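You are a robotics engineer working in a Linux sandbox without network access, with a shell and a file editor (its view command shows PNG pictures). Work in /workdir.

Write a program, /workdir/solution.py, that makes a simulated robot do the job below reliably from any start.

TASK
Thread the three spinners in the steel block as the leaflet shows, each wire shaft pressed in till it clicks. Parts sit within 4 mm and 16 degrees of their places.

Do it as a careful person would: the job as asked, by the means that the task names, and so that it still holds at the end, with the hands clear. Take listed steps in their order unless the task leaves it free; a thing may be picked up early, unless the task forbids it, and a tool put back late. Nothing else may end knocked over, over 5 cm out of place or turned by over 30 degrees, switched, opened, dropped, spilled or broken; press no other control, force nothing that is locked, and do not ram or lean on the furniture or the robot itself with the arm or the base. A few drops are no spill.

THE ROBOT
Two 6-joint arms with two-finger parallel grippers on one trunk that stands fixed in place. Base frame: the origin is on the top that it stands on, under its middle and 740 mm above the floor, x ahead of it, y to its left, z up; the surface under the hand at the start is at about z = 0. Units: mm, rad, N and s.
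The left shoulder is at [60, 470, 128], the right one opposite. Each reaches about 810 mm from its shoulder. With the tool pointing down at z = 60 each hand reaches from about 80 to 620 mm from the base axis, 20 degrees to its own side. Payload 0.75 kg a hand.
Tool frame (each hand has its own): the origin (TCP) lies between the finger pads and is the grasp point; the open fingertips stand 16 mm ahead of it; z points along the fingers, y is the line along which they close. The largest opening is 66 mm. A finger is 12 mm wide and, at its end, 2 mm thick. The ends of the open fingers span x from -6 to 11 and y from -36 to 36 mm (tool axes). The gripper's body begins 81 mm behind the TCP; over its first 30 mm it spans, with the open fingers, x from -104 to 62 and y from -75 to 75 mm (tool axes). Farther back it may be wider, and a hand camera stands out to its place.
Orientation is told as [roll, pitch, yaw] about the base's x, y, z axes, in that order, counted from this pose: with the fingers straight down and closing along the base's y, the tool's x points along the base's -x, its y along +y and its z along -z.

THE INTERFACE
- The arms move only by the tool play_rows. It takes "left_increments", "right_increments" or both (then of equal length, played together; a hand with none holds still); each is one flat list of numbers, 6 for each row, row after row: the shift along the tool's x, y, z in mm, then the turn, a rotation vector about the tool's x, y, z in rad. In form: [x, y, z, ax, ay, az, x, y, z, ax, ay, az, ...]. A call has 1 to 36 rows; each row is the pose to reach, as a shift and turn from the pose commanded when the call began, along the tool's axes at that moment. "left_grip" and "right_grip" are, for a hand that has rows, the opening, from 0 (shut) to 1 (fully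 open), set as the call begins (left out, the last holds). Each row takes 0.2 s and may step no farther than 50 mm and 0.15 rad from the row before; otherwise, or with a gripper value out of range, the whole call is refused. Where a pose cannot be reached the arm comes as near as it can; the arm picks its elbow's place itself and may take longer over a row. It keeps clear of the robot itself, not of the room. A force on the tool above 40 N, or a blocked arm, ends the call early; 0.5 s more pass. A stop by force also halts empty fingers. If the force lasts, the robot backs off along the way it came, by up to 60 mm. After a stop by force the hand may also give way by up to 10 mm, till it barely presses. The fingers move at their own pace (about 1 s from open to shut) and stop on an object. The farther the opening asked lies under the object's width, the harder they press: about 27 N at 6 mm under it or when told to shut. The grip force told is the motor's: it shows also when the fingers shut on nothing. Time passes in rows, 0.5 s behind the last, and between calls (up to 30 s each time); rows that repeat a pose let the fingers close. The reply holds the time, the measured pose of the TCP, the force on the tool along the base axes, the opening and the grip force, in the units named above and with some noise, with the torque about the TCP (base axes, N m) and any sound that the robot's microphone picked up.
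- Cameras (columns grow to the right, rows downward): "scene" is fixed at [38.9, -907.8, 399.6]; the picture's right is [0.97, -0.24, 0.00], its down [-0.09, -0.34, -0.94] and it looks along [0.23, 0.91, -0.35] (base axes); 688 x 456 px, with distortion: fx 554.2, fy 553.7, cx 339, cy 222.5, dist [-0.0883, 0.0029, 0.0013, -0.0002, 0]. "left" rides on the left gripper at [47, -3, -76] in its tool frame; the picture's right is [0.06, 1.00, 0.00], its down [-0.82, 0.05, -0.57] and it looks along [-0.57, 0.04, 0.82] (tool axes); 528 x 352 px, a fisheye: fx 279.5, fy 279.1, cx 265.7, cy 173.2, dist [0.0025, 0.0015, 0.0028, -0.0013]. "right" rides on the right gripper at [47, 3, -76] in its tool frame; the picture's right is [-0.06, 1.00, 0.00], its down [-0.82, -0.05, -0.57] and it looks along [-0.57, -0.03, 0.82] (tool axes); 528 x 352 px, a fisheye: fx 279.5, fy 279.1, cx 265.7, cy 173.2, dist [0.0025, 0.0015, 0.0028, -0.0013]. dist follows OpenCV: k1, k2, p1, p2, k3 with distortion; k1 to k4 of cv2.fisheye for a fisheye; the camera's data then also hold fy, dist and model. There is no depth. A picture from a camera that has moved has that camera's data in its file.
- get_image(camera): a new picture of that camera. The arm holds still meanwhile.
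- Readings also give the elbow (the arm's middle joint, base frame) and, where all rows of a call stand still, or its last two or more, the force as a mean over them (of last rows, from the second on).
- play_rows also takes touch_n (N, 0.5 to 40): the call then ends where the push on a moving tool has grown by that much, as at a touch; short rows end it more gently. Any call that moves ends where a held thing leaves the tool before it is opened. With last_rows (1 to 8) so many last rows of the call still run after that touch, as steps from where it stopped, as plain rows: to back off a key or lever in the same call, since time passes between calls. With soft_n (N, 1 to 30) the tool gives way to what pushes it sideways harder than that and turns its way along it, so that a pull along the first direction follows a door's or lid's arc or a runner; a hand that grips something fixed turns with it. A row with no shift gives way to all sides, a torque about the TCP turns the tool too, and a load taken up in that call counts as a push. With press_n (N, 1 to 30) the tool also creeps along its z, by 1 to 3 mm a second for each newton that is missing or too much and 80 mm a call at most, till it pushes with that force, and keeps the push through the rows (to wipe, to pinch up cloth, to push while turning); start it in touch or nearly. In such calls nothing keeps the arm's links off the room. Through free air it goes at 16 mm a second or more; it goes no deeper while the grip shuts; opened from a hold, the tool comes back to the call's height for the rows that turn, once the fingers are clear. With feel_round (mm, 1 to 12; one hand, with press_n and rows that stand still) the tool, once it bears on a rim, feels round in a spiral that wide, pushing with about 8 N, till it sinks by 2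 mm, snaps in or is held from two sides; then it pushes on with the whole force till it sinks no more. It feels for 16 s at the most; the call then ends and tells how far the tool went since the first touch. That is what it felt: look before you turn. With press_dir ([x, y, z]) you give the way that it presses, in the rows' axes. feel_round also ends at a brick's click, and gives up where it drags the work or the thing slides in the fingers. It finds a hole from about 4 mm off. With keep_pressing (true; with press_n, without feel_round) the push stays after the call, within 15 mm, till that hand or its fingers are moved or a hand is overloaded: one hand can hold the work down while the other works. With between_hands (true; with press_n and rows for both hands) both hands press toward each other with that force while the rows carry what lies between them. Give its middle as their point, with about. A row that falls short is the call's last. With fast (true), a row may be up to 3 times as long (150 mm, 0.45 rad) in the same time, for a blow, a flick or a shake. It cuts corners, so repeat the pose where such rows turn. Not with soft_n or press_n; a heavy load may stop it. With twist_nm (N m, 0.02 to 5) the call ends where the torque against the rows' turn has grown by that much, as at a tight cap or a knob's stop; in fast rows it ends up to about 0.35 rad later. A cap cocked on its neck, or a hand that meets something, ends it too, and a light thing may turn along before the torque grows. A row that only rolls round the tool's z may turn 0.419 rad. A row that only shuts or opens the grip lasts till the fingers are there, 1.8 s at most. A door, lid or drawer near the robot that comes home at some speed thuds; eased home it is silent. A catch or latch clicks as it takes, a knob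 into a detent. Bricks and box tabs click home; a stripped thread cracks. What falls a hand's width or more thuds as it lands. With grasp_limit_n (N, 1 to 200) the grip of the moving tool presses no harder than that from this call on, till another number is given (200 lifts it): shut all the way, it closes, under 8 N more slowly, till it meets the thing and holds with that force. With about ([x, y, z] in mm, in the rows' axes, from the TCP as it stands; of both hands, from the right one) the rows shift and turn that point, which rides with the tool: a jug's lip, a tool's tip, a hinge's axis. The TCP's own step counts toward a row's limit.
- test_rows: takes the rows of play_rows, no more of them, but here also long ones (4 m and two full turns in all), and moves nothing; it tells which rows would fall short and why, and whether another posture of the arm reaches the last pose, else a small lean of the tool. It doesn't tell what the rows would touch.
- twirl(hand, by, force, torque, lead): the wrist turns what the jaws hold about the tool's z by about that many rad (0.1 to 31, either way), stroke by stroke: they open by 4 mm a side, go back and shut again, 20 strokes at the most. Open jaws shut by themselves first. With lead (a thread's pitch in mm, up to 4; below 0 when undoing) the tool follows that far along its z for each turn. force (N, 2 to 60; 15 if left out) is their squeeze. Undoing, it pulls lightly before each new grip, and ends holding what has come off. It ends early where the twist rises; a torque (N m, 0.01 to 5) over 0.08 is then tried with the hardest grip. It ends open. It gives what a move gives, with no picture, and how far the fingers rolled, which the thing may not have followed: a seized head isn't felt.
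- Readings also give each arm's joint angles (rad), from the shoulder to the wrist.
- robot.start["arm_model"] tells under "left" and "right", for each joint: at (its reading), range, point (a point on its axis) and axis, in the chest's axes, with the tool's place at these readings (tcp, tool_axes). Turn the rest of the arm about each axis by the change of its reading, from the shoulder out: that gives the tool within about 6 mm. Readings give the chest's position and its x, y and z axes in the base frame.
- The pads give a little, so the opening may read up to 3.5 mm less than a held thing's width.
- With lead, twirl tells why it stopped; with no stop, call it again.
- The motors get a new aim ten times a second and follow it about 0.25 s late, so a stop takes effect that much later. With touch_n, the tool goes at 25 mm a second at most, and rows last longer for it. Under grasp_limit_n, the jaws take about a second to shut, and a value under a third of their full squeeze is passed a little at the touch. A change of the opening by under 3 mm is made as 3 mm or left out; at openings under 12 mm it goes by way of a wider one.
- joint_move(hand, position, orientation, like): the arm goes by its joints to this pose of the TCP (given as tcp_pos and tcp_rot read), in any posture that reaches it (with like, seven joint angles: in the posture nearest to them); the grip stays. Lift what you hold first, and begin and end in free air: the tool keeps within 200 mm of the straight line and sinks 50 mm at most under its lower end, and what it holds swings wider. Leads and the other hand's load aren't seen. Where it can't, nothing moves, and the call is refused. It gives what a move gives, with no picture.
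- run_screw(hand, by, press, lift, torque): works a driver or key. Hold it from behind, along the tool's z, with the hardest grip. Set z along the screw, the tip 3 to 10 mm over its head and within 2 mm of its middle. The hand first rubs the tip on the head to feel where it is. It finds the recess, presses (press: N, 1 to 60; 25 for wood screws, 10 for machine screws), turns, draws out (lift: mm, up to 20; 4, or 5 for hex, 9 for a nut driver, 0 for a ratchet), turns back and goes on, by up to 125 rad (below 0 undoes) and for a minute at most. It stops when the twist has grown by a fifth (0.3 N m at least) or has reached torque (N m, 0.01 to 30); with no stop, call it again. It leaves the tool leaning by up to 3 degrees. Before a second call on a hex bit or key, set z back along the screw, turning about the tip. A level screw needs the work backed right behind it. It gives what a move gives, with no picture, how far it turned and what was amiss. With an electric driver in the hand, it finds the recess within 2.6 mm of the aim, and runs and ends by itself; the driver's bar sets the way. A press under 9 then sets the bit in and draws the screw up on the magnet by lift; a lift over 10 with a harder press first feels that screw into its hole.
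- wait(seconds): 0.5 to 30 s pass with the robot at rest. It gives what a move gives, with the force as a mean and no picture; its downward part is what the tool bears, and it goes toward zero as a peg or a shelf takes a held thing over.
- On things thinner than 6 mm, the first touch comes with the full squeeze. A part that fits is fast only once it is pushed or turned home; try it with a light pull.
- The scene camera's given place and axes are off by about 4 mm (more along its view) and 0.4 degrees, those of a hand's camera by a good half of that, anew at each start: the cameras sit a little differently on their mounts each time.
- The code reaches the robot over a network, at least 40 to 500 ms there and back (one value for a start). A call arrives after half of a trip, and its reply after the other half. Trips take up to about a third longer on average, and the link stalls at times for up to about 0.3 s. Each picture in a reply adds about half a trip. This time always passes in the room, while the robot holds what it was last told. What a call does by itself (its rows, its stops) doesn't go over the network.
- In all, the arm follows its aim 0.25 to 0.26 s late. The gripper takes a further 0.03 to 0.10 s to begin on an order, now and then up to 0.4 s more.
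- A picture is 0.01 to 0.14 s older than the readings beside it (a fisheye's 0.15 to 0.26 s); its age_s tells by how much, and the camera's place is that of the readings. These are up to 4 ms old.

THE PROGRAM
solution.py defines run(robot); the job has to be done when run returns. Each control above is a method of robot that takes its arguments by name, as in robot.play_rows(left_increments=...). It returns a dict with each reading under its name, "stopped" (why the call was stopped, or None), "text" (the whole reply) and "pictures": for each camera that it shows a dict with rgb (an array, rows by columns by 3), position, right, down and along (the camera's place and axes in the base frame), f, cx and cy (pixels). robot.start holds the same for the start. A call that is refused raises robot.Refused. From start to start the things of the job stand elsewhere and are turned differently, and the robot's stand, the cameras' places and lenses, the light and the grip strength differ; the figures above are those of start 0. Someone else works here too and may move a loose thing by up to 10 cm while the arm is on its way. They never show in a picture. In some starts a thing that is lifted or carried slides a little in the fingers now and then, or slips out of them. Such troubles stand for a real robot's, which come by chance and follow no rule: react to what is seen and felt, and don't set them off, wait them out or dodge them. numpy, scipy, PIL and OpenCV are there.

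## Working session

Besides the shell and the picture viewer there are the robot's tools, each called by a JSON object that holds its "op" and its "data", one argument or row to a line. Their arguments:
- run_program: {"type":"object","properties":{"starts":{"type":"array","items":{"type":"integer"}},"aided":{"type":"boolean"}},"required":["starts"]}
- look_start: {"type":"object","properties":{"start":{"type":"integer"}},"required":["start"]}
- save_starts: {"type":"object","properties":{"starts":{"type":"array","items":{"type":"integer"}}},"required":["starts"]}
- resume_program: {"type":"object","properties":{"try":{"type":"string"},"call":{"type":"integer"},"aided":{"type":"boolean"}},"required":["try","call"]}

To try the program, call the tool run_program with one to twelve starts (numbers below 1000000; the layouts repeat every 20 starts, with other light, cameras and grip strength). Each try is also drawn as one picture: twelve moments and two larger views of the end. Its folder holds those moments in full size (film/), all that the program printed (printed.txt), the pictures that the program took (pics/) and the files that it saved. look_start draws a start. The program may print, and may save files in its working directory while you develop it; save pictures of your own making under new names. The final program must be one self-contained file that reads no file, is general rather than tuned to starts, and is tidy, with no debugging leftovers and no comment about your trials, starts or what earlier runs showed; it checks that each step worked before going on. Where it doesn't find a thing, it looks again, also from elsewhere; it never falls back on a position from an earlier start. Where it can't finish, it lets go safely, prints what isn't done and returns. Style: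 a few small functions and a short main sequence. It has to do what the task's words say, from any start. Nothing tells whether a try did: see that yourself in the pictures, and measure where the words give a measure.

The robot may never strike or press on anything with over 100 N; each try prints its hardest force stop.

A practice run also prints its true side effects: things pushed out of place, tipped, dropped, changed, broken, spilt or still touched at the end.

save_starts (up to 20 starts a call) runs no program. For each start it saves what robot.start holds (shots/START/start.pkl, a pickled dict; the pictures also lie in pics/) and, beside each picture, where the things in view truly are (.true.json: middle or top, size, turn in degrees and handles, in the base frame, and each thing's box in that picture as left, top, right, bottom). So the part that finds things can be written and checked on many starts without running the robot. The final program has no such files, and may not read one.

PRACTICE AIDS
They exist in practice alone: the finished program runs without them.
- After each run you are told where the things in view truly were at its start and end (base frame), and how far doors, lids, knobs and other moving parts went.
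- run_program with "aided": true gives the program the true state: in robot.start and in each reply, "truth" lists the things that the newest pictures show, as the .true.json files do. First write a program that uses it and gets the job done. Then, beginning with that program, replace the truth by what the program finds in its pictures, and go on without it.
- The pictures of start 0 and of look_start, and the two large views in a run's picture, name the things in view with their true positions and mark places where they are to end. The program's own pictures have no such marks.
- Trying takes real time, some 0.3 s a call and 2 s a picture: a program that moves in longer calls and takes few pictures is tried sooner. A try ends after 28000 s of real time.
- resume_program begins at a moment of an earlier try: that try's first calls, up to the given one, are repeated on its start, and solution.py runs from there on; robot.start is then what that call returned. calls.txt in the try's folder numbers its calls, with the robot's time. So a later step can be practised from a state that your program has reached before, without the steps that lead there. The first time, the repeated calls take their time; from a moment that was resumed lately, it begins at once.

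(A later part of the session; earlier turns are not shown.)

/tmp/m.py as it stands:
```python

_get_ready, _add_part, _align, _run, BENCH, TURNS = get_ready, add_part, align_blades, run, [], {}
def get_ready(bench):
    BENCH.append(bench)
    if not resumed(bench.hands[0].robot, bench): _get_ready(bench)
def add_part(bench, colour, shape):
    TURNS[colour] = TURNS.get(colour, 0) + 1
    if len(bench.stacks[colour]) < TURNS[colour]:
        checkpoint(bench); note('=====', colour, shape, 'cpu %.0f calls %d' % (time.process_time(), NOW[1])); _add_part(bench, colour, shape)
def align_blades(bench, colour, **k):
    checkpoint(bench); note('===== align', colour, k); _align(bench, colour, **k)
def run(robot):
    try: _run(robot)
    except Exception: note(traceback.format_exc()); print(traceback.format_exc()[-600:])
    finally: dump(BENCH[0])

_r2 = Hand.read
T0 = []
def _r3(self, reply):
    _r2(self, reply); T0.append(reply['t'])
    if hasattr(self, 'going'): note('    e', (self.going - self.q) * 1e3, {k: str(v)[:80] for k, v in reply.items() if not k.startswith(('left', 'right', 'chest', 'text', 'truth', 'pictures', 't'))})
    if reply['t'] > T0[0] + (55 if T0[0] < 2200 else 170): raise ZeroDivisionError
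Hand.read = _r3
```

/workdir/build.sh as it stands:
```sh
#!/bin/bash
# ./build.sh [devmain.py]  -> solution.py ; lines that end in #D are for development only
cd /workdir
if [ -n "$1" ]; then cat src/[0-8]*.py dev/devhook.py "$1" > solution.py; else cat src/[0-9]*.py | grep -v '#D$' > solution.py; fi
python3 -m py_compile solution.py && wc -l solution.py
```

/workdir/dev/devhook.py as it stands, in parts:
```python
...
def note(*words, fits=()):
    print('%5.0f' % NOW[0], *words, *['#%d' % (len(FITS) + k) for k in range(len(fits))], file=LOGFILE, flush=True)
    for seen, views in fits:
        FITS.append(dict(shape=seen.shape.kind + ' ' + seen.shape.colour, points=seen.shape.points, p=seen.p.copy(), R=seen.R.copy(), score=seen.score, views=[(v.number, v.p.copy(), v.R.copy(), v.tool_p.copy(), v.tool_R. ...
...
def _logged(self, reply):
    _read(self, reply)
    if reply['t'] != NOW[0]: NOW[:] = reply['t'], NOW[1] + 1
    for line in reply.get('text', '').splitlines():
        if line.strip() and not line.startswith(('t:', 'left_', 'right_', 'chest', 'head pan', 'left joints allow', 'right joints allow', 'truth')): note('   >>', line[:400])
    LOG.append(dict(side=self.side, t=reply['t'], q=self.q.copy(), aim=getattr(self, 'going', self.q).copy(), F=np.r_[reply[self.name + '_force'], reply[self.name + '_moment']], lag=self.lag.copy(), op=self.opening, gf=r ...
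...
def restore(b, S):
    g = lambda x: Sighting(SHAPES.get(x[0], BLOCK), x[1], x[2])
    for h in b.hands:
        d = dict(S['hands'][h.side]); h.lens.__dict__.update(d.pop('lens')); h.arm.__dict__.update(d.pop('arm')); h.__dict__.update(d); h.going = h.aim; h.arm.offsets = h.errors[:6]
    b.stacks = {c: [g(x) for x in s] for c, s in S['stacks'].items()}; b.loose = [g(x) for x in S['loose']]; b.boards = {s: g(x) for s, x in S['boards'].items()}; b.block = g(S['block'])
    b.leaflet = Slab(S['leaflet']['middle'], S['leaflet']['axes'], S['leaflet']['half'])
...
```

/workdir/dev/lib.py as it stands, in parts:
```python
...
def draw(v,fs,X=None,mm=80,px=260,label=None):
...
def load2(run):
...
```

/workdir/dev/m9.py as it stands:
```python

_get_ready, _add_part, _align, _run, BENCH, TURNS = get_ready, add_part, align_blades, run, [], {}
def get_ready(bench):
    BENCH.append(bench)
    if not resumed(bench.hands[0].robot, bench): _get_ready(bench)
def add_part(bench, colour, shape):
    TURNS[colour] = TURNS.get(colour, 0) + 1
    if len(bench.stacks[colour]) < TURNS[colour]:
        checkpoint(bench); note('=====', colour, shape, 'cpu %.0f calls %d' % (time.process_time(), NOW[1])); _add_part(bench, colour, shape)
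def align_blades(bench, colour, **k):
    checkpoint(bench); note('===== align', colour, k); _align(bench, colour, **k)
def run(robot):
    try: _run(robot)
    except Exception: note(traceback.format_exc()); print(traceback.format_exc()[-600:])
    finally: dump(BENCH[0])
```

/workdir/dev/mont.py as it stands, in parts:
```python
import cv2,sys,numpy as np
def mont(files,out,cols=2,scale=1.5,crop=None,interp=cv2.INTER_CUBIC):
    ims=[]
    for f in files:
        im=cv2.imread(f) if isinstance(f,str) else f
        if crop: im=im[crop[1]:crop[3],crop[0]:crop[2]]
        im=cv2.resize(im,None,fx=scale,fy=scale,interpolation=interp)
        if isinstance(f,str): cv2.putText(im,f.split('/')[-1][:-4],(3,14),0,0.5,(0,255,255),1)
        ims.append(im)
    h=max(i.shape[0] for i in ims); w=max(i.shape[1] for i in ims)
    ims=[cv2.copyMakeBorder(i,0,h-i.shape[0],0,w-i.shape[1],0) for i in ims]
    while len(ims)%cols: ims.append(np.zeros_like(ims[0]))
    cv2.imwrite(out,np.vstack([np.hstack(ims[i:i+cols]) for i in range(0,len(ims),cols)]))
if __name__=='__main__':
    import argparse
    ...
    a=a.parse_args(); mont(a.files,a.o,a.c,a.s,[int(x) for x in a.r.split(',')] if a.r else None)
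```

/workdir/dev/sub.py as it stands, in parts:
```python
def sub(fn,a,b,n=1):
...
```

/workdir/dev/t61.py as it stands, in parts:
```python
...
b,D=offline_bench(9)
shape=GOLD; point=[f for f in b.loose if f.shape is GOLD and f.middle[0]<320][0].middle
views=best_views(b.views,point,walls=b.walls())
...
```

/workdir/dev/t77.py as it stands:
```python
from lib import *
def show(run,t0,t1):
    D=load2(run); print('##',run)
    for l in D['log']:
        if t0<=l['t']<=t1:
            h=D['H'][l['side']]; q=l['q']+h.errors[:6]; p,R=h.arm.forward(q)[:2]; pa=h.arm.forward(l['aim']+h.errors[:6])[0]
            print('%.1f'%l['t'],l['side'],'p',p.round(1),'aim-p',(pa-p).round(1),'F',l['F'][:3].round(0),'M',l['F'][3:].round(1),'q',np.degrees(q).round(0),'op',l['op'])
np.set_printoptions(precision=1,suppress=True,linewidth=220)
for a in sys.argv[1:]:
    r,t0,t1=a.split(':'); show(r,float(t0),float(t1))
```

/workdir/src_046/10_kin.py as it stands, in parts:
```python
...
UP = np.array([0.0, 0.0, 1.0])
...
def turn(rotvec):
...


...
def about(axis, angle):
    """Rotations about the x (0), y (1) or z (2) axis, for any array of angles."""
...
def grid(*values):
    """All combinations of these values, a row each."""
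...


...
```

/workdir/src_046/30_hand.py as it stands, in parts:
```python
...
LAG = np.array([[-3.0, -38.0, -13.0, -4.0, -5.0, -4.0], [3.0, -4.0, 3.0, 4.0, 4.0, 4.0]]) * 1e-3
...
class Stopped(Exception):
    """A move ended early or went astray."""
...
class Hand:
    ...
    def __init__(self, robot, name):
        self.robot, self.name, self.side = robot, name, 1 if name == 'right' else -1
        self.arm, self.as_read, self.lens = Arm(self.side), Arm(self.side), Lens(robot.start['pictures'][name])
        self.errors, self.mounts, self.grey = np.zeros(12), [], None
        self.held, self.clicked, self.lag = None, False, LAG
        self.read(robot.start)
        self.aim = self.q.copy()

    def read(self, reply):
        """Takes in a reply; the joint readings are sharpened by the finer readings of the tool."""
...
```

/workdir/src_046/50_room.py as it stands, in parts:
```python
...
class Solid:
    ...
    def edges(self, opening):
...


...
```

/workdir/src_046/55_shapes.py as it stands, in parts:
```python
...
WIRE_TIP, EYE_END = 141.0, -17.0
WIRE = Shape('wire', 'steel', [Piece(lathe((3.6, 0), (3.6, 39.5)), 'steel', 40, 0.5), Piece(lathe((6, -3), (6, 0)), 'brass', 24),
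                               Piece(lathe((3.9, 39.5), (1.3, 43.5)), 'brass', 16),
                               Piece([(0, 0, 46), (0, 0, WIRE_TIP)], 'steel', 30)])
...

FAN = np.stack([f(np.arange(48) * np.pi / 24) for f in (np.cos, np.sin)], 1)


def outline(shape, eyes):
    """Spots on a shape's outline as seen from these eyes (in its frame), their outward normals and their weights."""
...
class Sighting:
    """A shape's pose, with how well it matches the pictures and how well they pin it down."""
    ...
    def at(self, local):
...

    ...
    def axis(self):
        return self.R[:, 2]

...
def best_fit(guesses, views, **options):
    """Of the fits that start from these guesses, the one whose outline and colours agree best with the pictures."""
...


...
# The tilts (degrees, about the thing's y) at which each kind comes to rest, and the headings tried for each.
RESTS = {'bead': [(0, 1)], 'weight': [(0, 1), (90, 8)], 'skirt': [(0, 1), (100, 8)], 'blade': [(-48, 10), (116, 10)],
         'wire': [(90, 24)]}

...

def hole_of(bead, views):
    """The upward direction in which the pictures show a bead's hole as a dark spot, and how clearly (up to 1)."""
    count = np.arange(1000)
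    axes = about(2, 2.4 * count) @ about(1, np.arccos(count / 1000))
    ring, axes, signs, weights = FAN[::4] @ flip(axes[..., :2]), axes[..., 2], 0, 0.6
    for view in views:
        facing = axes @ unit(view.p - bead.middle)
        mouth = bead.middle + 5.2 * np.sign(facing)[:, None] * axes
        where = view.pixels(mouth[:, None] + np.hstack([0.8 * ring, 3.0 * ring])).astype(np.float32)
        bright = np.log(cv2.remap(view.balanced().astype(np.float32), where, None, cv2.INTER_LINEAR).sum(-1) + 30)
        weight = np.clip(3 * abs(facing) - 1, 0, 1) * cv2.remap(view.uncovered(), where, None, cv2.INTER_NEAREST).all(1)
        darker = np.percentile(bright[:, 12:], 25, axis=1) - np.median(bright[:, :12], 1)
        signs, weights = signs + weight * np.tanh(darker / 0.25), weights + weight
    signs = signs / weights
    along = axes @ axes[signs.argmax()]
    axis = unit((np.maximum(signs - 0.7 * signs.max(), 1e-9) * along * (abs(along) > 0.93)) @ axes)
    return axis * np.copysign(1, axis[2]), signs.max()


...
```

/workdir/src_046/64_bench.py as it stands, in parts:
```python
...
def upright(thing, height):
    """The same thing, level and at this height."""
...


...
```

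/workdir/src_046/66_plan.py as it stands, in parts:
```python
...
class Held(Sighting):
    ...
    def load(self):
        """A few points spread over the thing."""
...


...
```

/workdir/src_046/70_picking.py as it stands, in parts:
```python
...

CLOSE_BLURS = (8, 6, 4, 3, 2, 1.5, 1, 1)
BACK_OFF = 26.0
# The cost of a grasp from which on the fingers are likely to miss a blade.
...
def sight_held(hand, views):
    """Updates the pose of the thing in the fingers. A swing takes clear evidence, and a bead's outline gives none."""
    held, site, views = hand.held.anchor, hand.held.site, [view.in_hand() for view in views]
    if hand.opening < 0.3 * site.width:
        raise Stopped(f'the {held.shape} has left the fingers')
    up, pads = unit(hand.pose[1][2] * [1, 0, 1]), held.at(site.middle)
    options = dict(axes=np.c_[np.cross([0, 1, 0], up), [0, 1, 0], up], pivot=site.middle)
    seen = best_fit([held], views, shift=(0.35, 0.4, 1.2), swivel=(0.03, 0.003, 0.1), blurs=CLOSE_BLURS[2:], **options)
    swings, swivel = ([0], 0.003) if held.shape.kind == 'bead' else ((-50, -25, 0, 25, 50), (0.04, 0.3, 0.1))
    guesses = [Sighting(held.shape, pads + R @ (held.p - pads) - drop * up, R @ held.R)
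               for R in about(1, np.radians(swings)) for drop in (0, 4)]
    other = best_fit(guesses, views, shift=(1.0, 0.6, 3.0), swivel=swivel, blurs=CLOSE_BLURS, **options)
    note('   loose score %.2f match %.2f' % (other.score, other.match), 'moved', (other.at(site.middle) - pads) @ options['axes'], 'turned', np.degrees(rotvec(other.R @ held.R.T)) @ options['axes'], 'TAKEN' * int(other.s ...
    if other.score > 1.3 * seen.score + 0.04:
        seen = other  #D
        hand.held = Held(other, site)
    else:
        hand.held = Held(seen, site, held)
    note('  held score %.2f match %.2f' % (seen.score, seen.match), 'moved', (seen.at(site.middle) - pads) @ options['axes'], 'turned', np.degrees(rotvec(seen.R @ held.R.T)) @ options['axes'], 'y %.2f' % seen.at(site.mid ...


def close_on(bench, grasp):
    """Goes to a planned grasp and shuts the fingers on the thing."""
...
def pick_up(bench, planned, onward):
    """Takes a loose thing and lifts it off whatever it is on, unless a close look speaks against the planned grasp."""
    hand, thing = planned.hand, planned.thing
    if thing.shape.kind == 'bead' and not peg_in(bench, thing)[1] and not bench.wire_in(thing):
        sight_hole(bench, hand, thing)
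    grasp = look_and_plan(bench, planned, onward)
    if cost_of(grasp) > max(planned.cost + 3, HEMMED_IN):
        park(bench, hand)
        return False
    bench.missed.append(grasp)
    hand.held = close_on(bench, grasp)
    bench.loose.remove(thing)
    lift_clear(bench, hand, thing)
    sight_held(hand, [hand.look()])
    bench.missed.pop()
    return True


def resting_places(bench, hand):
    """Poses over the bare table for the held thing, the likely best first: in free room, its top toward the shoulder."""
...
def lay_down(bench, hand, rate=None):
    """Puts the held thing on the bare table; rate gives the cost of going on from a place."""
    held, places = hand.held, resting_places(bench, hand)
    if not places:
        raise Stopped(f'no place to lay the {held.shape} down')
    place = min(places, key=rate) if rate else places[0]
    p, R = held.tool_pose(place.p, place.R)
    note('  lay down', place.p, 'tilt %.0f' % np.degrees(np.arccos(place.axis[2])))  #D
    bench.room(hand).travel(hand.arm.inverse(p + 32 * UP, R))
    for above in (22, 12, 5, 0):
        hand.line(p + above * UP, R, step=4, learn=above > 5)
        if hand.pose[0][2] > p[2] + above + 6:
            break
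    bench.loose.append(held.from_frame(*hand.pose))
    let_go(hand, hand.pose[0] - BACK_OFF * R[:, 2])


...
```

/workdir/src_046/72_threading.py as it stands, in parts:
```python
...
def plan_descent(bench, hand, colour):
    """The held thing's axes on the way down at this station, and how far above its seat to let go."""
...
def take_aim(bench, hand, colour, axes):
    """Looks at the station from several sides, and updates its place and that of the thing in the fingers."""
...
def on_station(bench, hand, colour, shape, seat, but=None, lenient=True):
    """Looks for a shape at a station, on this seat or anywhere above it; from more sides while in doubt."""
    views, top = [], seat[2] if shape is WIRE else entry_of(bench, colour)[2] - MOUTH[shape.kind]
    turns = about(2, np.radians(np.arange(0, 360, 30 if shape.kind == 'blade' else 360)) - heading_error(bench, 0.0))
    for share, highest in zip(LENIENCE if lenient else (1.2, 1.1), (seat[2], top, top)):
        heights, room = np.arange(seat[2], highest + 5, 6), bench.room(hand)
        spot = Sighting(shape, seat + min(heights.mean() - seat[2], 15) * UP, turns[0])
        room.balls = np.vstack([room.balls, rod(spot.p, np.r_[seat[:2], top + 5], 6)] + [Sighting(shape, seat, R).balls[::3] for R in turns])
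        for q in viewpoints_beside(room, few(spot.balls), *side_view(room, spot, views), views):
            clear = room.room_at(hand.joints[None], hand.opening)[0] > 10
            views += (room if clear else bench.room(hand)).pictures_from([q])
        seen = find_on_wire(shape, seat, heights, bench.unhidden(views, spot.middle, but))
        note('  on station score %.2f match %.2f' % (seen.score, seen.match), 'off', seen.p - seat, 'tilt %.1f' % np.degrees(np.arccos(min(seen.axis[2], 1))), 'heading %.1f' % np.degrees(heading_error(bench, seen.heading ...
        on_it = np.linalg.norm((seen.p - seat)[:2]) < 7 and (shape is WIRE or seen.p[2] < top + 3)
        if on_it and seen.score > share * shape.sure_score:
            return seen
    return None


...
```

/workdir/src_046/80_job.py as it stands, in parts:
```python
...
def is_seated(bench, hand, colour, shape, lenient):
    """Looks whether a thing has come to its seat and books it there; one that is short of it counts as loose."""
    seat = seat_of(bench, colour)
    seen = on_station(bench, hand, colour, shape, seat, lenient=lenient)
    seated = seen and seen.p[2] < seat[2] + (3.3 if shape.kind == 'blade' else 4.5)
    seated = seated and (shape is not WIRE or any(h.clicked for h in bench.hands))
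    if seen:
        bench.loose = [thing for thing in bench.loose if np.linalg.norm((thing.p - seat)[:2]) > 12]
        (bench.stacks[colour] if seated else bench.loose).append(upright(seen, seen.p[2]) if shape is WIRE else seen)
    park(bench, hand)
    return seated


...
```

```bash
cd /workdir; sed -i "s/'chest', /'chest', 'stops so far', /" dev/devhook.py; for f in runs/047_*/log.txt; do sed -i '/stops so far/d' $f; done; grep -v 'depth\|hover\|lift\|loose\|sharpen\|along\|in hand\|descent' runs/047_start192/log.txt | cut -c1-190 | sed -n '44,120p'; cat dev/show.py | head -30
```

```text
  738   shut 10.9 off [ 1.0 -0.1  2.1] [-0.1  0.1 -0.0]
  741 !!!!! the fingers missed the steel wire ['attempt', 'fetch', 'pick_up', 'close_on']
  894   on station score 0.23 match 0.40 off [ 1.3 -0.7  0.2] tilt 2.1 heading -101.2 #24
  899  plan right steel wire at [334.2 -62.2  25.6] tilt 0 cost 3.5 w8 op20 lean 55 slant 55 pad [ 8.0 16.0]
  908   replanned right steel wire at [333.2 -62.0  26.0] tilt 0 cost 3.5 w8 op20 lean 55 slant 55 pad [ 8.0 16.0]
  922   shut 6.6 off [-0.3  0.3  0.1] [-0.2  0.0 -0.3]
  925   held score 0.25 match 0.45 moved [0.0 0.2 0.9] turned [-3.1 -0.0  0.2] y 0.21 lean 55 op 6.6 #27
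  930   held score 0.28 match 0.50 moved [-0.0  0.3  0.8] turned [-3.4  0.0  0.8] y 0.30 lean 55 op 6.6 #28
  930   target match 0.50 moved [-2.3  0.5  0.8] spread [0.3 0.1 0.2] #29
  954   held score 0.25 match 0.47 moved [0.2 0.0 0.5] turned [-1.6  0.0  0.9] y 0.03 lean 55 op 6.6 #30
  965   held score 0.23 match 0.47 moved [0.1 0.0 0.6] turned [-1.3  0.0  0.8] y 0.04 lean 55 op 6.6 #31
  980   seated [-0.1 -0.3  0.1] 6.6
  981    push 4 [-0.1 -0.1 -0.8] [ 0.2  0.0 -0.1] F [ 3.5  4.0 11.1] raw 12 False
  982    push 7 [-0.2 -0.3 -0.9] [ 0.3  0.1 -0.2] F [ 3.1 -0.1 12.7] raw 13 False
  984    push 10 [-0.1 -0.1 -0.9] [ 0.3  0.2 -0.2] F [ 5.8  6.4 17.6] raw 20 False
  985    push 13 [-0.1 -0.3 -1.0] [ 0.5  0.4 -0.5] F [ 6.4  4.2 20.6] raw 22 False
  986    >> heard: snap
  986    push 16 [ 0.0  0.2 -1.8] [ 0.7  0.7 -0.5] F [10.0  8.0 23.1] raw 26 True
  996   on station score 0.28 match 0.53 off [ 2.3 -1.5 -1.5] tilt 1.6 heading -100.6 #32
 1002 ===== green steel wire cpu 96 calls 490
 1002  plan left steel wire at [338.5 358.6  33.0] tilt 4 cost 1.9 w8 op20 lean 45 slant 41 pad [ 8.0 16.0]
 1036 !!!!! the steel wire is not where it was ['attempt', 'fetch', 'pick_up', 'look_and_plan']
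 1162  plan left steel wire at [338.5 234.9  32.6] tilt 2 cost 1.9 w8 op20 lean 45 slant 44 pad [ 8.0 16.0]
 1202 !!!!! the steel wire is not where it was ['attempt', 'fetch', 'pick_up', 'look_and_plan']
 1334  plan left steel wire at [337.9 234.7  34.1] tilt 2 cost 1.9 w8 op20 lean 45 slant 44 pad [ 8.0 16.0]
 1375 !!!!! the steel wire is not where it was ['attempt', 'fetch', 'pick_up', 'look_and_plan']
 1382    >> left hand out of reach, approached as far as the arm can: row 3 (row 3: joint 5 at its end (1 is at the shoulder); short by 8.0 mm and 0.0 rad)
 1501  plan left steel wire at [338.7 297.5  32.9] tilt 0 cost 1.9 w8 op20 lean 45 slant 45 pad [ 8.0 16.0]
 1531   replanned left steel wire at [338.1 296.1  33.0] tilt 0 cost 2.0 w8 op20 lean 45 slant 45 pad [ 8.0 16.0]
 1546   shut 6.6 off [ 0.1 -0.1  0.6] [0.1 0.1 0.4]
 1556   held score 0.26 match 0.56 moved [-0.1  0.7  0.2] turned [1.4 0.0 0.1] y 0.70 lean 45 op 6.6 #44
 1571   held score 0.30 match 0.65 moved [-0.0  0.6  0.3] turned [ 1.1 -0.0  0.0] y 0.63 lean 45 op 6.6 #45
 1571   target match 0.63 moved [-0.3  1.4  0.1] spread [0.3 0.1 0.2] #46
 1587   held score 0.28 match 0.58 moved [-0.0  0.6  0.3] turned [ 0.9 -0.0  0.2] y 0.59 lean 45 op 6.6 #47
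 1599   held score 0.27 match 0.59 moved [-0.0  0.6  0.3] turned [ 0.9 -0.0 -0.0] y 0.58 lean 45 op 6.6 #48
 1617   seated [-0.1 -0.0  0.9] 6.6
 1618    push 4 [ 0.2  0.0 -1.5] [ 0.1 -0.0  0.0] F [3.8 3.6 4.3] raw 7 False
 1619    push 7 [ 0.2  0.1 -1.4] [0.1 0.2 0.2] F [2.6 0.1 8.9] raw 9 False
 1621    push 10 [ 0.3  0.3 -1.6] [-0.4  0.5  0.7] F [ 4.9 -1.4 11.6] raw 13 False
 1622    >> heard: snap
 1622    push 13 [ 0.4  0.3 -2.6] [-0.2  0.4  0.5] F [ 6.2 -4.3 13.8] raw 16 True
 1632   on station score 0.29 match 0.54 off [ 1.4 -0.9 -0.6] tilt 3.3 heading -100.4 #49
 1637 ===== orange steel wire cpu 176 calls 796
 1637  plan left steel wire at [338.3 235.7  33.2] tilt 6 cost 1.9 w8 op20 lean 45 slant 40 pad [ 8.0 16.0]
 1661 !!!!! the steel wire is not where it was ['attempt', 'fetch', 'pick_up', 'look_and_plan']
 1787  plan left steel wire at [337.6 296.9  33.1] tilt 2 cost 1.9 w8 op20 lean 45 slant 43 pad [ 8.0 16.0]
 1834 !!!!! the steel wire is not where it was ['attempt', 'fetch', 'pick_up', 'look_and_plan']
 1963  plan left steel wire at [337.8 296.8  32.6] tilt 2 cost 1.9 w8 op20 lean 45 slant 43 pad [ 8.0 16.0]
 2008 !!!!! the steel wire is not where it was ['attempt', 'fetch', 'pick_up', 'look_and_plan']
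 2132  plan left steel wire at [338.2 358.7  33.0] tilt 4 cost 1.9 w8 op20 lean 45 slant 43 pad [ 8.0 16.0]
 2185 !!!!! the steel wire is not where it was ['attempt', 'fetch', 'pick_up', 'look_and_plan']
 2309  plan left steel wire at [338.2 358.8  32.8] tilt 5 cost 2.2 w8 op20 lean 45 slant 46 pad [ 8.0 16.0]
 2361 !!!!! the steel wire is not where it was ['attempt', 'fetch', 'pick_up', 'look_and_plan']
 2489  plan left steel wire at [338.1 358.8  33.0] tilt 1 cost 1.9 w8 op20 lean 45 slant 45 pad [ 8.0 16.0]
 2544 !!!!! the steel wire is not where it was ['attempt', 'fetch', 'pick_up', 'look_and_plan']
 2674  plan left steel wire at [338.3 359.1  32.8] tilt 4 cost 1.9 w8 op20 lean 45 slant 41 pad [ 8.0 16.0]
 2728 !!!!! the steel wire is not where it was ['attempt', 'fetch', 'pick_up', 'look_and_plan']
"""show.py run fit-numbers... -> pics/show.png"""
from lib import *
ims=[]
for a in sys.argv[1:]:
    if '_' in a: D=load2(a); continue
    s,vs=D['fitted'](int(a)); mm=max(1.5*np.ptp(s.shape.points,axis=0).max(),45); mm=min(mm,110)
    X=s.middle if s.shape is not WIRE else s.at((0,0,30))
    ims+=[draw(v,s,X,mm,250,'#%s v%d %s'%(a,v.number,s.shape.kind)) for v in vs[-4:]]
mont(ims,'/workdir/pics/show.png',min(len(ims),6),1)
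```

```bash
cd /workdir; grep -h "TAKEN" -B0 runs/04[127]_start*/log.txt | wc -l; for f in runs/04[127]_start*/log.txt; do awk -v f=$f '/=====/{k=$4" "$5} /TAKEN/{print f, k, $0}' $f; done | cut -c6-170
```

```text
35
041_start144/log.txt gold blade  1932    loose score 0.25 match 0.37 moved [ 0.0  0.5 -0.3] turned [-4.4 23.0  0.0] TAKEN
041_start144/log.txt silver blade  2248    loose score 0.25 match 0.54 moved [-1.8  0.5  0.4] turned [-0.8 -7.8  0.8] TAKEN
041_start144/log.txt silver blade  2392    loose score 0.27 match 0.33 moved [-1.9  0.3  0.9] turned [  0.2 -32.5   2.6] TAKEN
042_start163/log.txt gold blade  1608    loose score 0.42 match 0.57 moved [-0.1 -0.2 -4.5] turned [-1.7 33.6  1.4] TAKEN
042_start169/log.txt white bead  1372    loose score 0.33 match 0.63 moved [ 0.5 -0.9 -2.2] turned [ 0.2 41.2  0.9] TAKEN
042_start169/log.txt white bead  2227    loose score 0.35 match 0.66 moved [-0.1 -0.7 -1.5] turned [-1.1 32.3  3.0] TAKEN
042_start169/log.txt white bead  3326    loose score 0.27 match 0.60 moved [ 0.9  0.8 -4.1] turned [-0.1 24.1  0.4] TAKEN
042_start169/log.txt white bead  3448    loose score 0.39 match 0.74 moved [-1.6 -0.5  2.8] turned [-0.2 -3.8  0.6] TAKEN
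042_start169/log.txt white bead  3752    loose score 0.16 match 0.61 moved [ 0.3  0.0 -4.9] turned [-0.6 55.7  1.0] TAKEN
042_start169/log.txt white bead  3769    loose score 0.22 match 0.30 moved [ 0.4 -0.4 -4.9] turned [  0.0 -32.4   1.1] TAKEN
042_start169/log.txt white bead  3804    loose score 0.36 match 0.49 moved [-0.7 -2.2 -6.4] turned [ 0.1 -9.0 -0.9] TAKEN
042_start169/log.txt white bead  3845    loose score 0.32 match 0.57 moved [ 0.2 -0.2 -5.1] turned [ 1.4 44.0 -2.6] TAKEN
042_start169/log.txt white bead  3896    loose score 0.20 match 0.24 moved [-0.1  1.5  7.6] turned [  0.3 -38.1  -0.4] TAKEN
042_start169/log.txt white bead  4160    loose score 0.32 match 0.60 moved [ 11.1  -1.0 -13.7] turned [ -1.5 -90.4  -1.7] TAKEN
042_start170/log.txt purple skirt   568    loose score 0.54 match 0.71 moved [-3.1  0.2  2.9] turned [0.1 1.5 0.4] TAKEN
042_start171/log.txt orange skirt   862    loose score 0.37 match 0.59 moved [0.1 0.1 0.2] turned [ -0.2 -39.5  -0.7] TAKEN
047_start192/log.txt steel wire   177    loose score 0.32 match 0.57 moved [ 0.5  0.4 -1.5] turned [-0.4 23.1 -0.1] TAKEN
047_start197/log.txt gold blade  1652    loose score 0.37 match 0.69 moved [-0.6  0.1 -0.3] turned [ -0.8 -63.5  -1.3] TAKEN
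```

```bash
cd /workdir/dev; export OPENBLAS_NUM_THREADS=1; python3 show.py 047_start192 16 21 22 23; python3 t77.py 047_start192:300:325 | cut -c1-200;  python3 t77.py 047_start192:523:550 | cut -c1-200; grep -n '#2[234]' ../runs/047_start192/log.txt | cut -c1-200
```

```text
## 047_start192
301.4 -1 p [315.6 -61.5  55.8] aim-p [-0.7 -1.4  5.8] F [ 0. -6.  4.] M [ 0.1 -0.   0.3] q [ 82.  52.  65. -72.  75. 112.] op 6.6
303.4 -1 p [316.2 -61.2  53.5] aim-p [ 1.5  0.   4.7] F [-0. -4.  4.] M [ 0.1  0.   0.3] q [ 82.  52.  65. -72.  75. 113.] op 6.6
305.6 -1 p [315.9 -61.   50.7] aim-p [ 1.8  0.4  3.3] F [-1.  5.  6.] M [-0.1  0.2  0. ] q [ 82.  53.  65. -72.  75. 113.] op 6.6
307.2 -1 p [315.9 -61.   50.4] aim-p [ 1.8  0.4  3.5] F [-2.  5.  5.] M [-0.   0.1  0. ] q [ 82.  53.  65. -73.  75. 113.] op 6.6
309.2 -1 p [315.8 -61.2  50.3] aim-p [ 2.2 -0.9  0.6] F [-4. 12. 10.] M [ 0.   0.4 -0.2] q [ 82.  53.  65. -73.  75. 113.] op 6.6
310.4 -1 p [315.8 -61.1  50.3] aim-p [ -0.4   2.5 -12. ] F [-3. -2. 14.] M [ 0.2 -0.1  0.2] q [ 82.  53.  65. -73.  75. 113.] op 6.6
311.6 -1 p [315.8 -61.   50.4] aim-p [ -2.5   5.1 -21.5] F [-3.  9. 18.] M [ 0.1 -0.5  0.1] q [ 82.  53.  65. -73.  75. 113.] op 6.6
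312.8 -1 p [315.9 -60.7  50.5] aim-p [ -4.8   7.6 -30.9] F [-0.  7. 21.] M [ 0.1 -0.6 -0.1] q [ 82.  53.  65. -72.  75. 114.] op 6.6
314.0 -1 p [316.  -60.7  49.6] aim-p [ -7.2  10.3 -39.2] F [  2.   0.  24.] M [ 0.1 -0.7  0.1] q [ 82.  53.  65. -72.  75. 113.] op 6.6
315.2 -1 p [315.8 -60.6  49.4] aim-p [ -9.3  13.1 -48.2] F [  2.   3.  29.] M [-0.  -0.7 -0.1] q [ 82.  53.  65. -72.  75. 113.] op 6.2
316.4 -1 p [315.8 -60.7  49.3] aim-p [-11.4  16.2 -57.1] F [  4.   6.  32.] M [-0.1 -0.8 -0.3] q [ 82.  53.  64. -71.  75. 113.] op 6.6
317.6 -1 p [313.5 -61.1  45.2] aim-p [-11.2  19.8 -62. ] F [  6.   1.  34.] M [-0.3 -0.2 -0.4] q [ 82.  53.  65. -71.  75. 113.] op 6.2
319.1 -1 p [312.6 -61.1  44.5] aim-p [-10.6  23.6 -70.2] F [-1.  5.  1.] M [-0.  -0.  -0.2] q [ 83.  53.  64. -71.  75. 114.] op 6.6
320.5 -1 p [312.3 -61.2  45. ] aim-p [ 0.4 -1.8  9. ] F [-0. -2. -3.] M [-0.   0.2 -0.1] q [ 83.  53.  64. -71.  75. 114.] op 17.6
322.6 -1 p [288.8 -63.4  69.3] aim-p [-2.2 -0.9 13.4] F [  3. -20.  -7.] M [-0.   0.  -0.4] q [ 85.  50.  65. -70.  77. 114.] op 17.6
324.2 -1 p [288.5 -63.5  70.1] aim-p [-0.9 -1.7 14. ] F [  2. -12.  -6.] M [-0.1  0.3 -0.2] q [ 85.  50.  66. -70.  77. 114.] op 21.4
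## 047_start192
523.4 -1 p [ 319.3   89.9   77.1] aim-p [ 2.7 -4.2  5.5] F [-12.  14.  -2.] M [ 0.3  0.1 -0. ] q [ 53.  30.  76.   6.  82.  15.] op 6.6
527.6 -1 p [355.6 -43.   83.6] aim-p [ 1.7 -0.6  4.8] F [ 2. -3.  6.] M [ 0.2  0.1 -0.1] q [ 47.  44.  61.  47.  70. -89.] op 6.6
529.9 -1 p [304.9 -11.8  79.1] aim-p [-0.8 -3.8 26. ] F [ 14. -15.  -4.] M [ 0.2  0.1 -0.2] q [ 48.  33.  82.  50.  62. -95.] op 6.6
532.6 -1 p [332.7 -52.3  81.8] aim-p [ 3.1 -7.   4.8] F [ 7. -7.  4.] M [ 0.1 -0.2  0.2] q [ 49.  43.  64.  47.  67. -88.] op 6.6
534.4 -1 p [332.8 -52.8  81.9] aim-p [ 3.  -6.5  4.7] F [-16.  25.  -0.] M [ 0.3  0.3 -0.1] q [ 49.  43.  64.  47.  67. -88.] op 6.6
536.5 -1 p [330.2 -56.1  81.3] aim-p [ 4.  -2.4 -9.5] F [  2.   5.  11.] M [ 0.6  0.4 -0.3] q [ 49.  43.  64.  49.  66. -89.] op 6.6
538.5 -1 p [329.7 -57.   80. ] aim-p [  9.    0.  -17.1] F [-8. 13. 14.] M [ 0.4  0.6 -0.2] q [ 49.  43.  65.  49.  66. -90.] op 6.6
540.6 -1 p [329.5 -57.   79.6] aim-p [  9.6   1.1 -24.7] F [-10.  18.  18.] M [ 0.5  0.4 -0.3] q [ 49.  43.  65.  49.  66. -91.] op 6.6
542.4 -1 p [329.1 -56.8  79. ] aim-p [ 12.6  -0.2 -21.2] F [ 8. -6.  4.] M [-0.2 -0.4  0.3] q [ 49.  43.  65.  49.  66. -91.] op 6.6
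547.6 -1 p [333.7 -57.8 257.7] aim-p [ 0.7 -0.9 -5.3] F [-20.  22. -10.] M [-0.2  0.   0.1] q [ 49.  44.  29.  44.  90. -65.] op 6.6
548.4 -1 p [335.1 -58.6 255.7] aim-p [-0.7 -0.1 -3.2] F [-20.  22. -10.] M [ 0.   0.1 -0.1] q [ 49.  44.  28.  43.  90. -65.] op 6.6
90:  714   on station score 0.28 match 0.52 off [0.2 0.8 0.8] tilt 0.9 heading -101.2 #22
92:  727   sharpen steel wire score 0.28 match 0.47 moved [-0.8 -1.1 -0.1] turned 0.2 tilt 0.2 low 22.7 #23
96:  894   on station score 0.23 match 0.40 off [ 1.3 -0.7  0.2] tilt 2.1 heading -101.2 #24
```

View /workdir/pics/show.png

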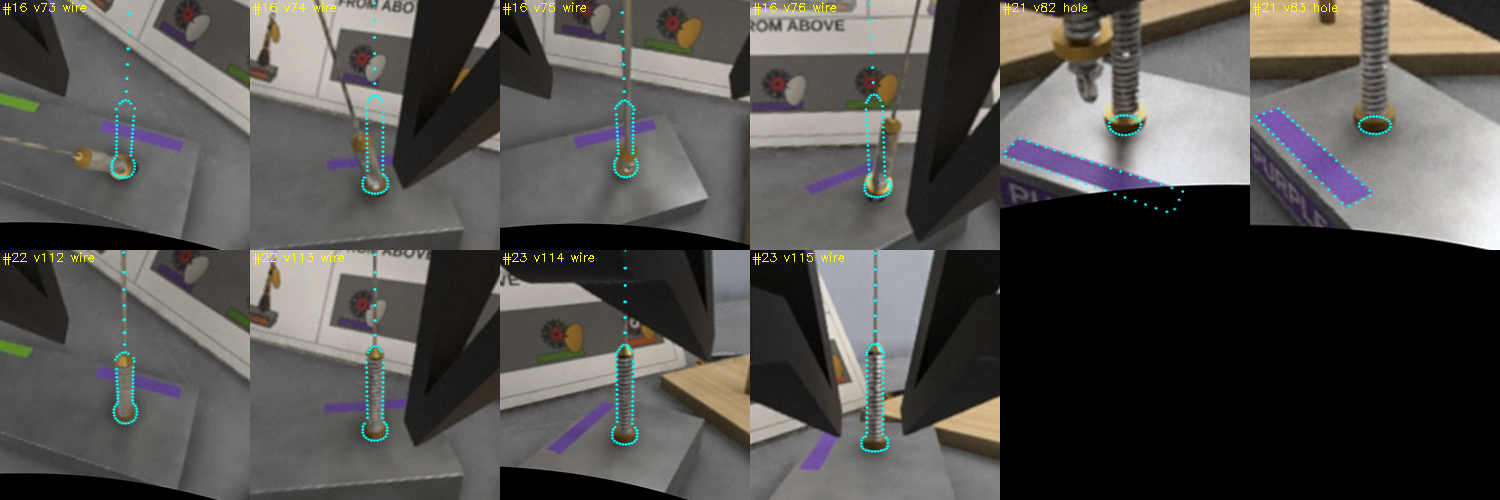

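```bash
cd /workdir/dev; export OPENBLAS_NUM_THREADS=1; cat > t90.py <<'E'
from lib import *
D=load2('047_start192')
def find_in_hole(seat, views):
    poses = turn(np.c_[FAN[::6], np.zeros(8)] * 0.4)
    return best_fit([Sighting(WIRE, seat, R) for R in poses], views, shift=(2.5, 2.5, 3), swivel=(0.2, 0.2, 0.01), pivot=0*UP, blurs=CLOSE_BLURS)
ims=[]
for k in (15,16,22,24,32,49):
    s,vs=D['fitted'](k)
    seat=np.array([333.5,-62,25.]) if k<40 else np.r_[s.p[:2],25.]
    f=find_in_hole(seat,vs)
    print(k,'old %.2f new %.2f match %.2f'%(s.score,f.score,f.match),f.p-seat,'tilt %.0f'%np.degrees(np.arccos(f.axis[2])))
    if k<17: ims+=[draw(v,f,f.at((0,0,30)),110,250,'#%d'%k) for v in vs[-4:]]
# empty holes
for k in (6,13):
    s,vs=D['fitted'](k); f=find_in_hole(np.array([333.5,-62,25.]),vs); print('empty',k,'%.2f'%f.score)
mont(ims,'/workdir/pics/show.png',6,1)
E
python3 t90.py
```

```text
15 old 0.02 new 0.04 match 0.20 [-6.74  0.79  6.42] tilt 39
16 old 0.02 new 0.02 match 0.26 [-7.66  0.66  8.85] tilt 19
22 old 0.28 new 0.28 match 0.52 [-0.17  1.42  0.8 ] tilt 1
24 old 0.23 new 0.25 match 0.44 [ 0.41  0.    0.73] tilt 2
32 old 0.28 new 0.28 match 0.53 [-0.36 -0.43 -0.42] tilt 2
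49 old 0.29 new 0.21 match 0.46 [ 0.02  0.34 -2.33] tilt 19
empty 6 0.01
empty 13 0.01
```

View /workdir/pics/show.png

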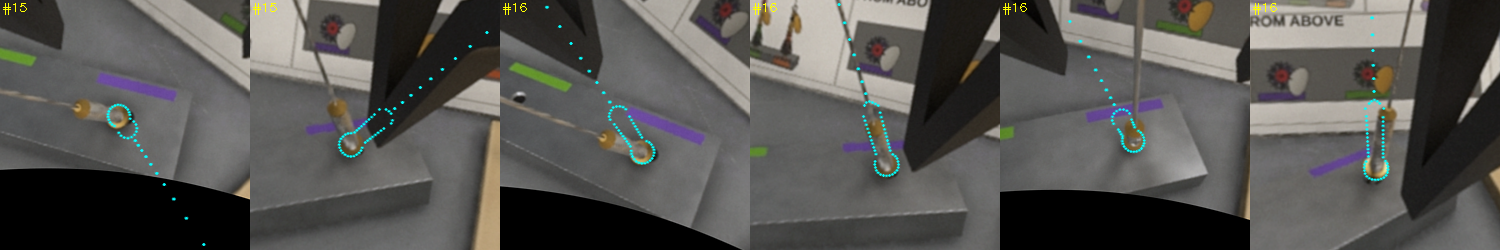

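```bash
cd /workdir/dev; export OPENBLAS_NUM_THREADS=1; python3 - <<'E'
s=open('t90.py').read()
a=s.index('    poses ='); b=s.index('ims=[]')
s=s[:a]+'''    pivot = -9 * UP
    poses = [about(2, heading) @ about(1, tilt) for heading, tilt in grid(np.arange(16) * np.pi / 8, (0.2, 0.5, 0.8))]
    guesses = [Sighting(WIRE, seat + pivot - R @ pivot, R) for R in poses]
    return best_fit(guesses, views, shift=2.5, swivel=(0.2, 0.2, 0.01), pivot=pivot, blurs=CLOSE_BLURS)
'''+s[b:]
open('t90.py','w').write(s)
E
time python3 t90.py
```

```text
15 old 0.02 new 0.23 match 0.52 [-8.68  0.46  9.18] tilt 32
16 old 0.02 new 0.08 match 0.21 [-7.74  0.35  8.01] tilt 32
22 old 0.28 new 0.28 match 0.53 [-0.21  1.38  0.92] tilt 1
24 old 0.23 new 0.26 match 0.45 [ 0.52 -0.01  0.23] tilt 7
32 old 0.28 new 0.28 match 0.52 [-0.1  -0.53 -0.66] tilt 2
49 old 0.29 new 0.29 match 0.56 [-0.04 -0.02 -0.68] tilt 2
empty 6 0.01
empty 13 0.01
real	0m12.884s
user	0m11.075s
sys	0m0.137s
```

View /workdir/pics/show.png

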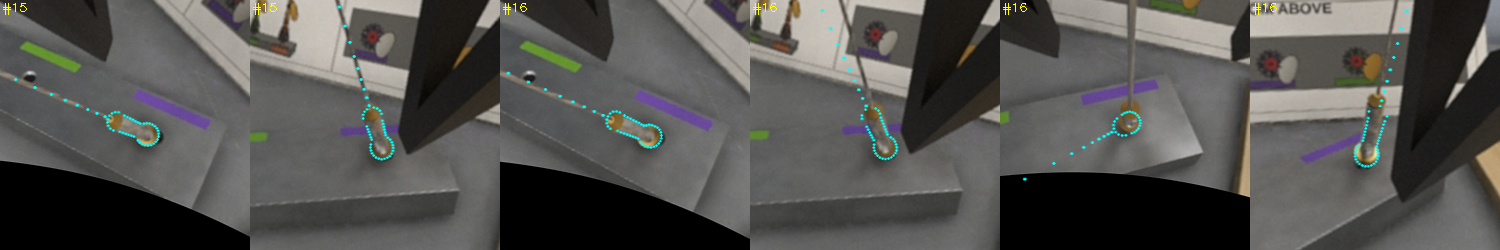

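```bash
cd /workdir/dev; export OPENBLAS_NUM_THREADS=1; cat > e90.py <<'E'
from sub import *
sub('70_picking.py', """A swing takes clear evidence, and a bead's outline gives none.""", """A swing takes clear evidence, which beads and wires don't give.""")
sub('70_picking.py', """([0], 0.003) if held.shape.kind == 'bead' else""", """([0], 0.003) if held.shape.kind in ('bead', 'wire') else""")
sub('55_shapes.py', '''def hole_of(bead, views):''', '''def find_in_hole(seat, views):
    """The best pose of a wire that leans any way, with its eye in the hole under this seat."""
    eye = EYE_END / 2 * UP
    poses = [about(2, heading) @ about(1, tilt) for heading, tilt in grid(np.arange(16) * np.pi / 8, (0.2, 0.5, 0.8))]
    guesses = [Sighting(WIRE, seat + eye - R @ eye, R) for R in poses]
    return best_fit(guesses, views, shift=2.5, swivel=(0.2, 0.2, 0.01), pivot=eye, blurs=CLOSE_BLURS)


def hole_of(bead, views):''')
sub('70_picking.py', "CLOSE_BLURS = (8, 6, 4, 3, 2, 1.5, 1, 1)\n", "")
sub('55_shapes.py', """for f in (np.cos, np.sin)], 1)
""", """for f in (np.cos, np.sin)], 1)
# How far (pixels) each round of a fit to close pictures looks for the edges.
CLOSE_BLURS = (8, 6, 4, 3, 2, 1.5, 1, 1)
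""")
sub('55_shapes.py', """'blade': [(-48, 10), (116, 10)],
         'wire': [(90, 24)]}""", """'blade': [(-48, 10), (116, 10)],
         'wire': [(0, 1)]}""")
sub('72_threading.py', """        note('  on station score""", """        if shape is WIRE and seen.score < shape.sure_score:
            seen = max(seen, find_in_hole(seat, views[-2:]), key=lambda s: s.score)
        note('  on station score""")
sub('72_threading.py', """        on_it = np.linalg.norm((seen.p - seat)[:2]) < 7 and (shape is WIRE or seen.p[2] < top + 3)
        if on_it and seen.score""", """        aside = np.linalg.norm((seen.p - seat)[:2])
        if (aside < 12 if shape is WIRE else aside < 7 and seen.p[2] < top + 3) and seen.score""")
sub('80_job.py', """(shape is not WIRE or any(h.clicked for h in bench.hands))""", """(shape is not WIRE or seen.axis[2] > 0.99 and any(h.clicked for h in bench.hands))""")
sub('80_job.py', """        (bench.stacks[colour] if seated else bench.loose).append(upright(seen, seen.p[2]) if shape is WIRE else seen)
""", """        seen = upright(seen, seen.p[2]) if shape is WIRE and seen.axis[2] > 0.99 else seen
        (bench.stacks[colour] if seated else bench.loose).append(seen)
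""")
sub('30_hand.py', "self.held, self.clicked, self.lag = None, False, LAG", "self.held, self.source, self.clicked, self.lag = None, None, False, LAG")
sub('70_picking.py', "    hand.held = close_on(bench, grasp)\n    bench.loose.remove(thing)", "    hand.held, hand.source = close_on(bench, grasp), thing\n    bench.loose.remove(thing)")
sub('70_picking.py', '''    """Puts the held thing on the bare table; rate gives the cost of going on from a place."""
    held, places = hand.held, resting_places(bench, hand)
''', '''    """Puts the held thing on the bare table, or a wire back where it stood; rate gives the cost of going on from a place."""
    held = hand.held
    places = [hand.source] if held.shape is WIRE else resting_places(bench, hand)
''')
sub('70_picking.py', "for above in (22, 12, 5, 0):", "for above in (22, 17, 12, 5, 0):")
E
python3 e90.py; grep -n "hand.source\|find_in_hole" ../src/*.py | cut -c1-150; python3 pts.py 047_start192 | head; grep -n " 32[0-9]\.\| 33[0-9]\." ../runs/047_start192/calls.txt | head; cat m11.py | head -30
```

```text
../src/55_shapes.py:384:def find_in_hole(seat, views):
../src/70_picking.py:156:    hand.held, hand.source = close_on(bench, grasp), thing
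../src/70_picking.py:188:    places = [hand.source] if held.shape is WIRE else resting_places(bench, hand)
../src/72_threading.py:134:            seen = max(seen, find_in_hole(seat, views[-2:]), key=lambda s: s.score)
t117:n0:call62  t1002:n1:call490  t1637:n2:call796  159:159 320.5 s play_rows
160:160 322.6 s play_rows
161:161 324.2 s play_rows
162:162 329.0 s play_rows
163:163 329.8 s joint_move
164:164 334.6 s play_rows
165:165 336.0 s play_rows
166:166 336.8 s joint_move
167:167 338.6 s play_rows

_r2 = Hand.read
T0 = []
def _r3(self, reply):
    _r2(self, reply); T0.append(reply['t'])
    if hasattr(self, 'going'): note('    e', (self.going - self.q) * 1e3, {k: str(v)[:80] for k, v in reply.items() if not k.startswith(('left', 'right', 'chest', 'text', 'truth', 'pictures', 't'))})
    if reply['t'] > T0[0] + (55 if T0[0] < 2200 else 170): raise ZeroDivisionError
Hand.read = _r3
```

```bash
cd /workdir/dev; cat > m13.py <<'E'

_resumed, _fetch, _put_on, COUNT = resumed, fetch, put_on, [0, 0]
def resumed(robot, b):
    D = pickle.load(open('/workdir/runs/047_start192/D.pkl', 'rb')); restore(b, D['points'][0])
    for h in b.hands:
        e = [e for e in D['log'] if e['side'] == h.side and e['t'] <= robot.start['t'] + 0.01][-1]
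        h.aim = h.going = e['aim']; h.lag = e['lag']
    b.loose = [t for t in b.loose if not (t.shape is WIRE and t.p[1] > 350)]
    return True
def fetch(bench, colour, shape):
    COUNT[0] += 1
    if shape is not WIRE: raise ZeroDivisionError
    return bench.hands[0] if COUNT[0] == 1 else _fetch(bench, colour, shape)
def put_on(bench, hand, colour):
    if COUNT[0] == 1: raise Stopped('test')
    if colour != 'purple' and COUNT[1] < 2 and colour not in COUNT:
        COUNT[1] += 1; COUNT.append(colour)
        take_aim(bench, hand, colour, plan_descent(bench, hand, colour)[0]); raise Stopped('test put back')
    _put_on(bench, hand, colour)
E
cat m9.py m13.py > /tmp/m.py; cd ..; ./build.sh /tmp/m.py
```

```text
2344 solution.py
```

{"op": "resume_program", "data": {
  "try": "047_start192",
  "call": 160,
  "aided": true
}}

```text
start 192: the program ran to its end; ended at 3029 s after 1287 calls; force stops 4, the hardest at 40 N; side effects: none; picture: runs/048_start192/film.png
truly, at the start (base frame, mm): steel threading block middle [281.0, 22.0, 11.0], turned 123.0 degrees; spinner skirt middle [222.0, 285.0, 36.0], turned -79.0 degrees; brass bullet weight middle [178.0, 394.0, 25.0], turned 123.0 degrees; spinner bead middle [220.0, -295.0, 26.0], turned -91.0 degrees; spinner bead middle [221.0, -203.0, 26.0], turned -91.0 degrees; spinner blade middle [410.0, -198.0, 6.0], turned -171.0 degrees; spinner bead middle [273.0, -227.0, 26.0], turned -91.0 degrees; spinner skirt middle [282.0, 263.0, 36.0], turned 156.0 degrees; brass bullet weight middle [334.0, 205.0, 25.0], turned 151.0 degrees; spinner bead middle [272.0, -273.0, 26.0], turned -91.0 degrees; spinner blade middle [339.0, -369.0, 5.0], turned 4.0 degrees; spinner bead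 middle [222.0, -157.0, 26.0], turned -91.0 degrees; spinner skirt middle [225.0, 375.0, 36.0], turned -24.0 degrees; brass bullet weight middle [386.0, 356.0, 7.0], turned -91.0 degrees; spinner bead middle [274.0, -181.0, 26.0], turned -91.0 degrees; spinner blade middle [261.0, -329.0, 9.0], turned -55.0 degrees
truly, at the end (base frame, mm): steel threading block middle [283.0, 20.0, 11.0], turned 122.0 degrees; spinner skirt middle [222.0, 285.0, 36.0], turned -80.0 degrees; brass bullet weight middle [178.0, 395.0, 25.0], turned 122.0 degrees; spinner bead middle [220.0, -295.0, 26.0], turned -91.0 degrees; spinner bead middle [221.0, -203.0, 26.0], turned -91.0 degrees; spinner blade middle [410.0, -198.0, 6.0], turned -171.0 degrees; spinner bead middle [273.0, -227.0, 26.0], turned -91.0 degrees; spinner skirt middle [282.0, 263.0, 36.0], turned 155.0 degrees; brass bullet weight middle [333.0, 205.0, 25.0], turned 150.0 degrees; spinner bead middle [272.0, -273.0, 26.0], turned -91.0 degrees; spinner blade middle [339.0, -369.0, 5.0], turned 4.0 degrees; spinner bead middle [222.0, -157.0, 26.0], turned -91.0 degrees; spinner skirt middle [225.0, 375.0, 36.0], turned -24.0 degrees; brass bullet weight middle [386.0, 356.0, 7.0], turned -92.0 degrees; spinner bead middle [274.0, -181.0, 26.0], turned -91.0 degrees; spinner blade middle [261.0, -329.0, 9.0], turned -55.0 degrees
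Trouble: test
Trouble: stopped in row 5 (left hand): the force on the tool passed its limit at 40 N (the readings are from after the stop); the commanded pose is now the measured one
Trouble: stopped in row 5 (left hand): the force on the tool passed its limit at 40 N (the readings are from after the stop); the commanded pose is now the measured one
Trouble: the steel wire is not where it was
Trouble: the steel wire is not where it was
Trouble: the steel wire is not where it was
Trouble: the steel wire is not where it was
Trouble: the steel wire is not where it was
Trouble: test put back
Trouble: the steel wire is not where it was
Trouble: the steel wire is not where it was
Trouble: the steel wire is not where it was
Trouble: the steel wire is not where it was
Trouble: the steel wire is not where it was
Trouble: the steel wire is not where it was
Trouble: the steel wire is not where it was
Not finished: given up after 7 attempts.
Missing at the purple label: purple skirt, brass weight, white bead, purple bead, silver blade, red bead
Missing at the green label: green skirt, brass weight, yellow bead, gold blade, red bead
Missing at the orange label: steel wire, orange skirt, brass weight, black bead, gold blade, white bead
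```

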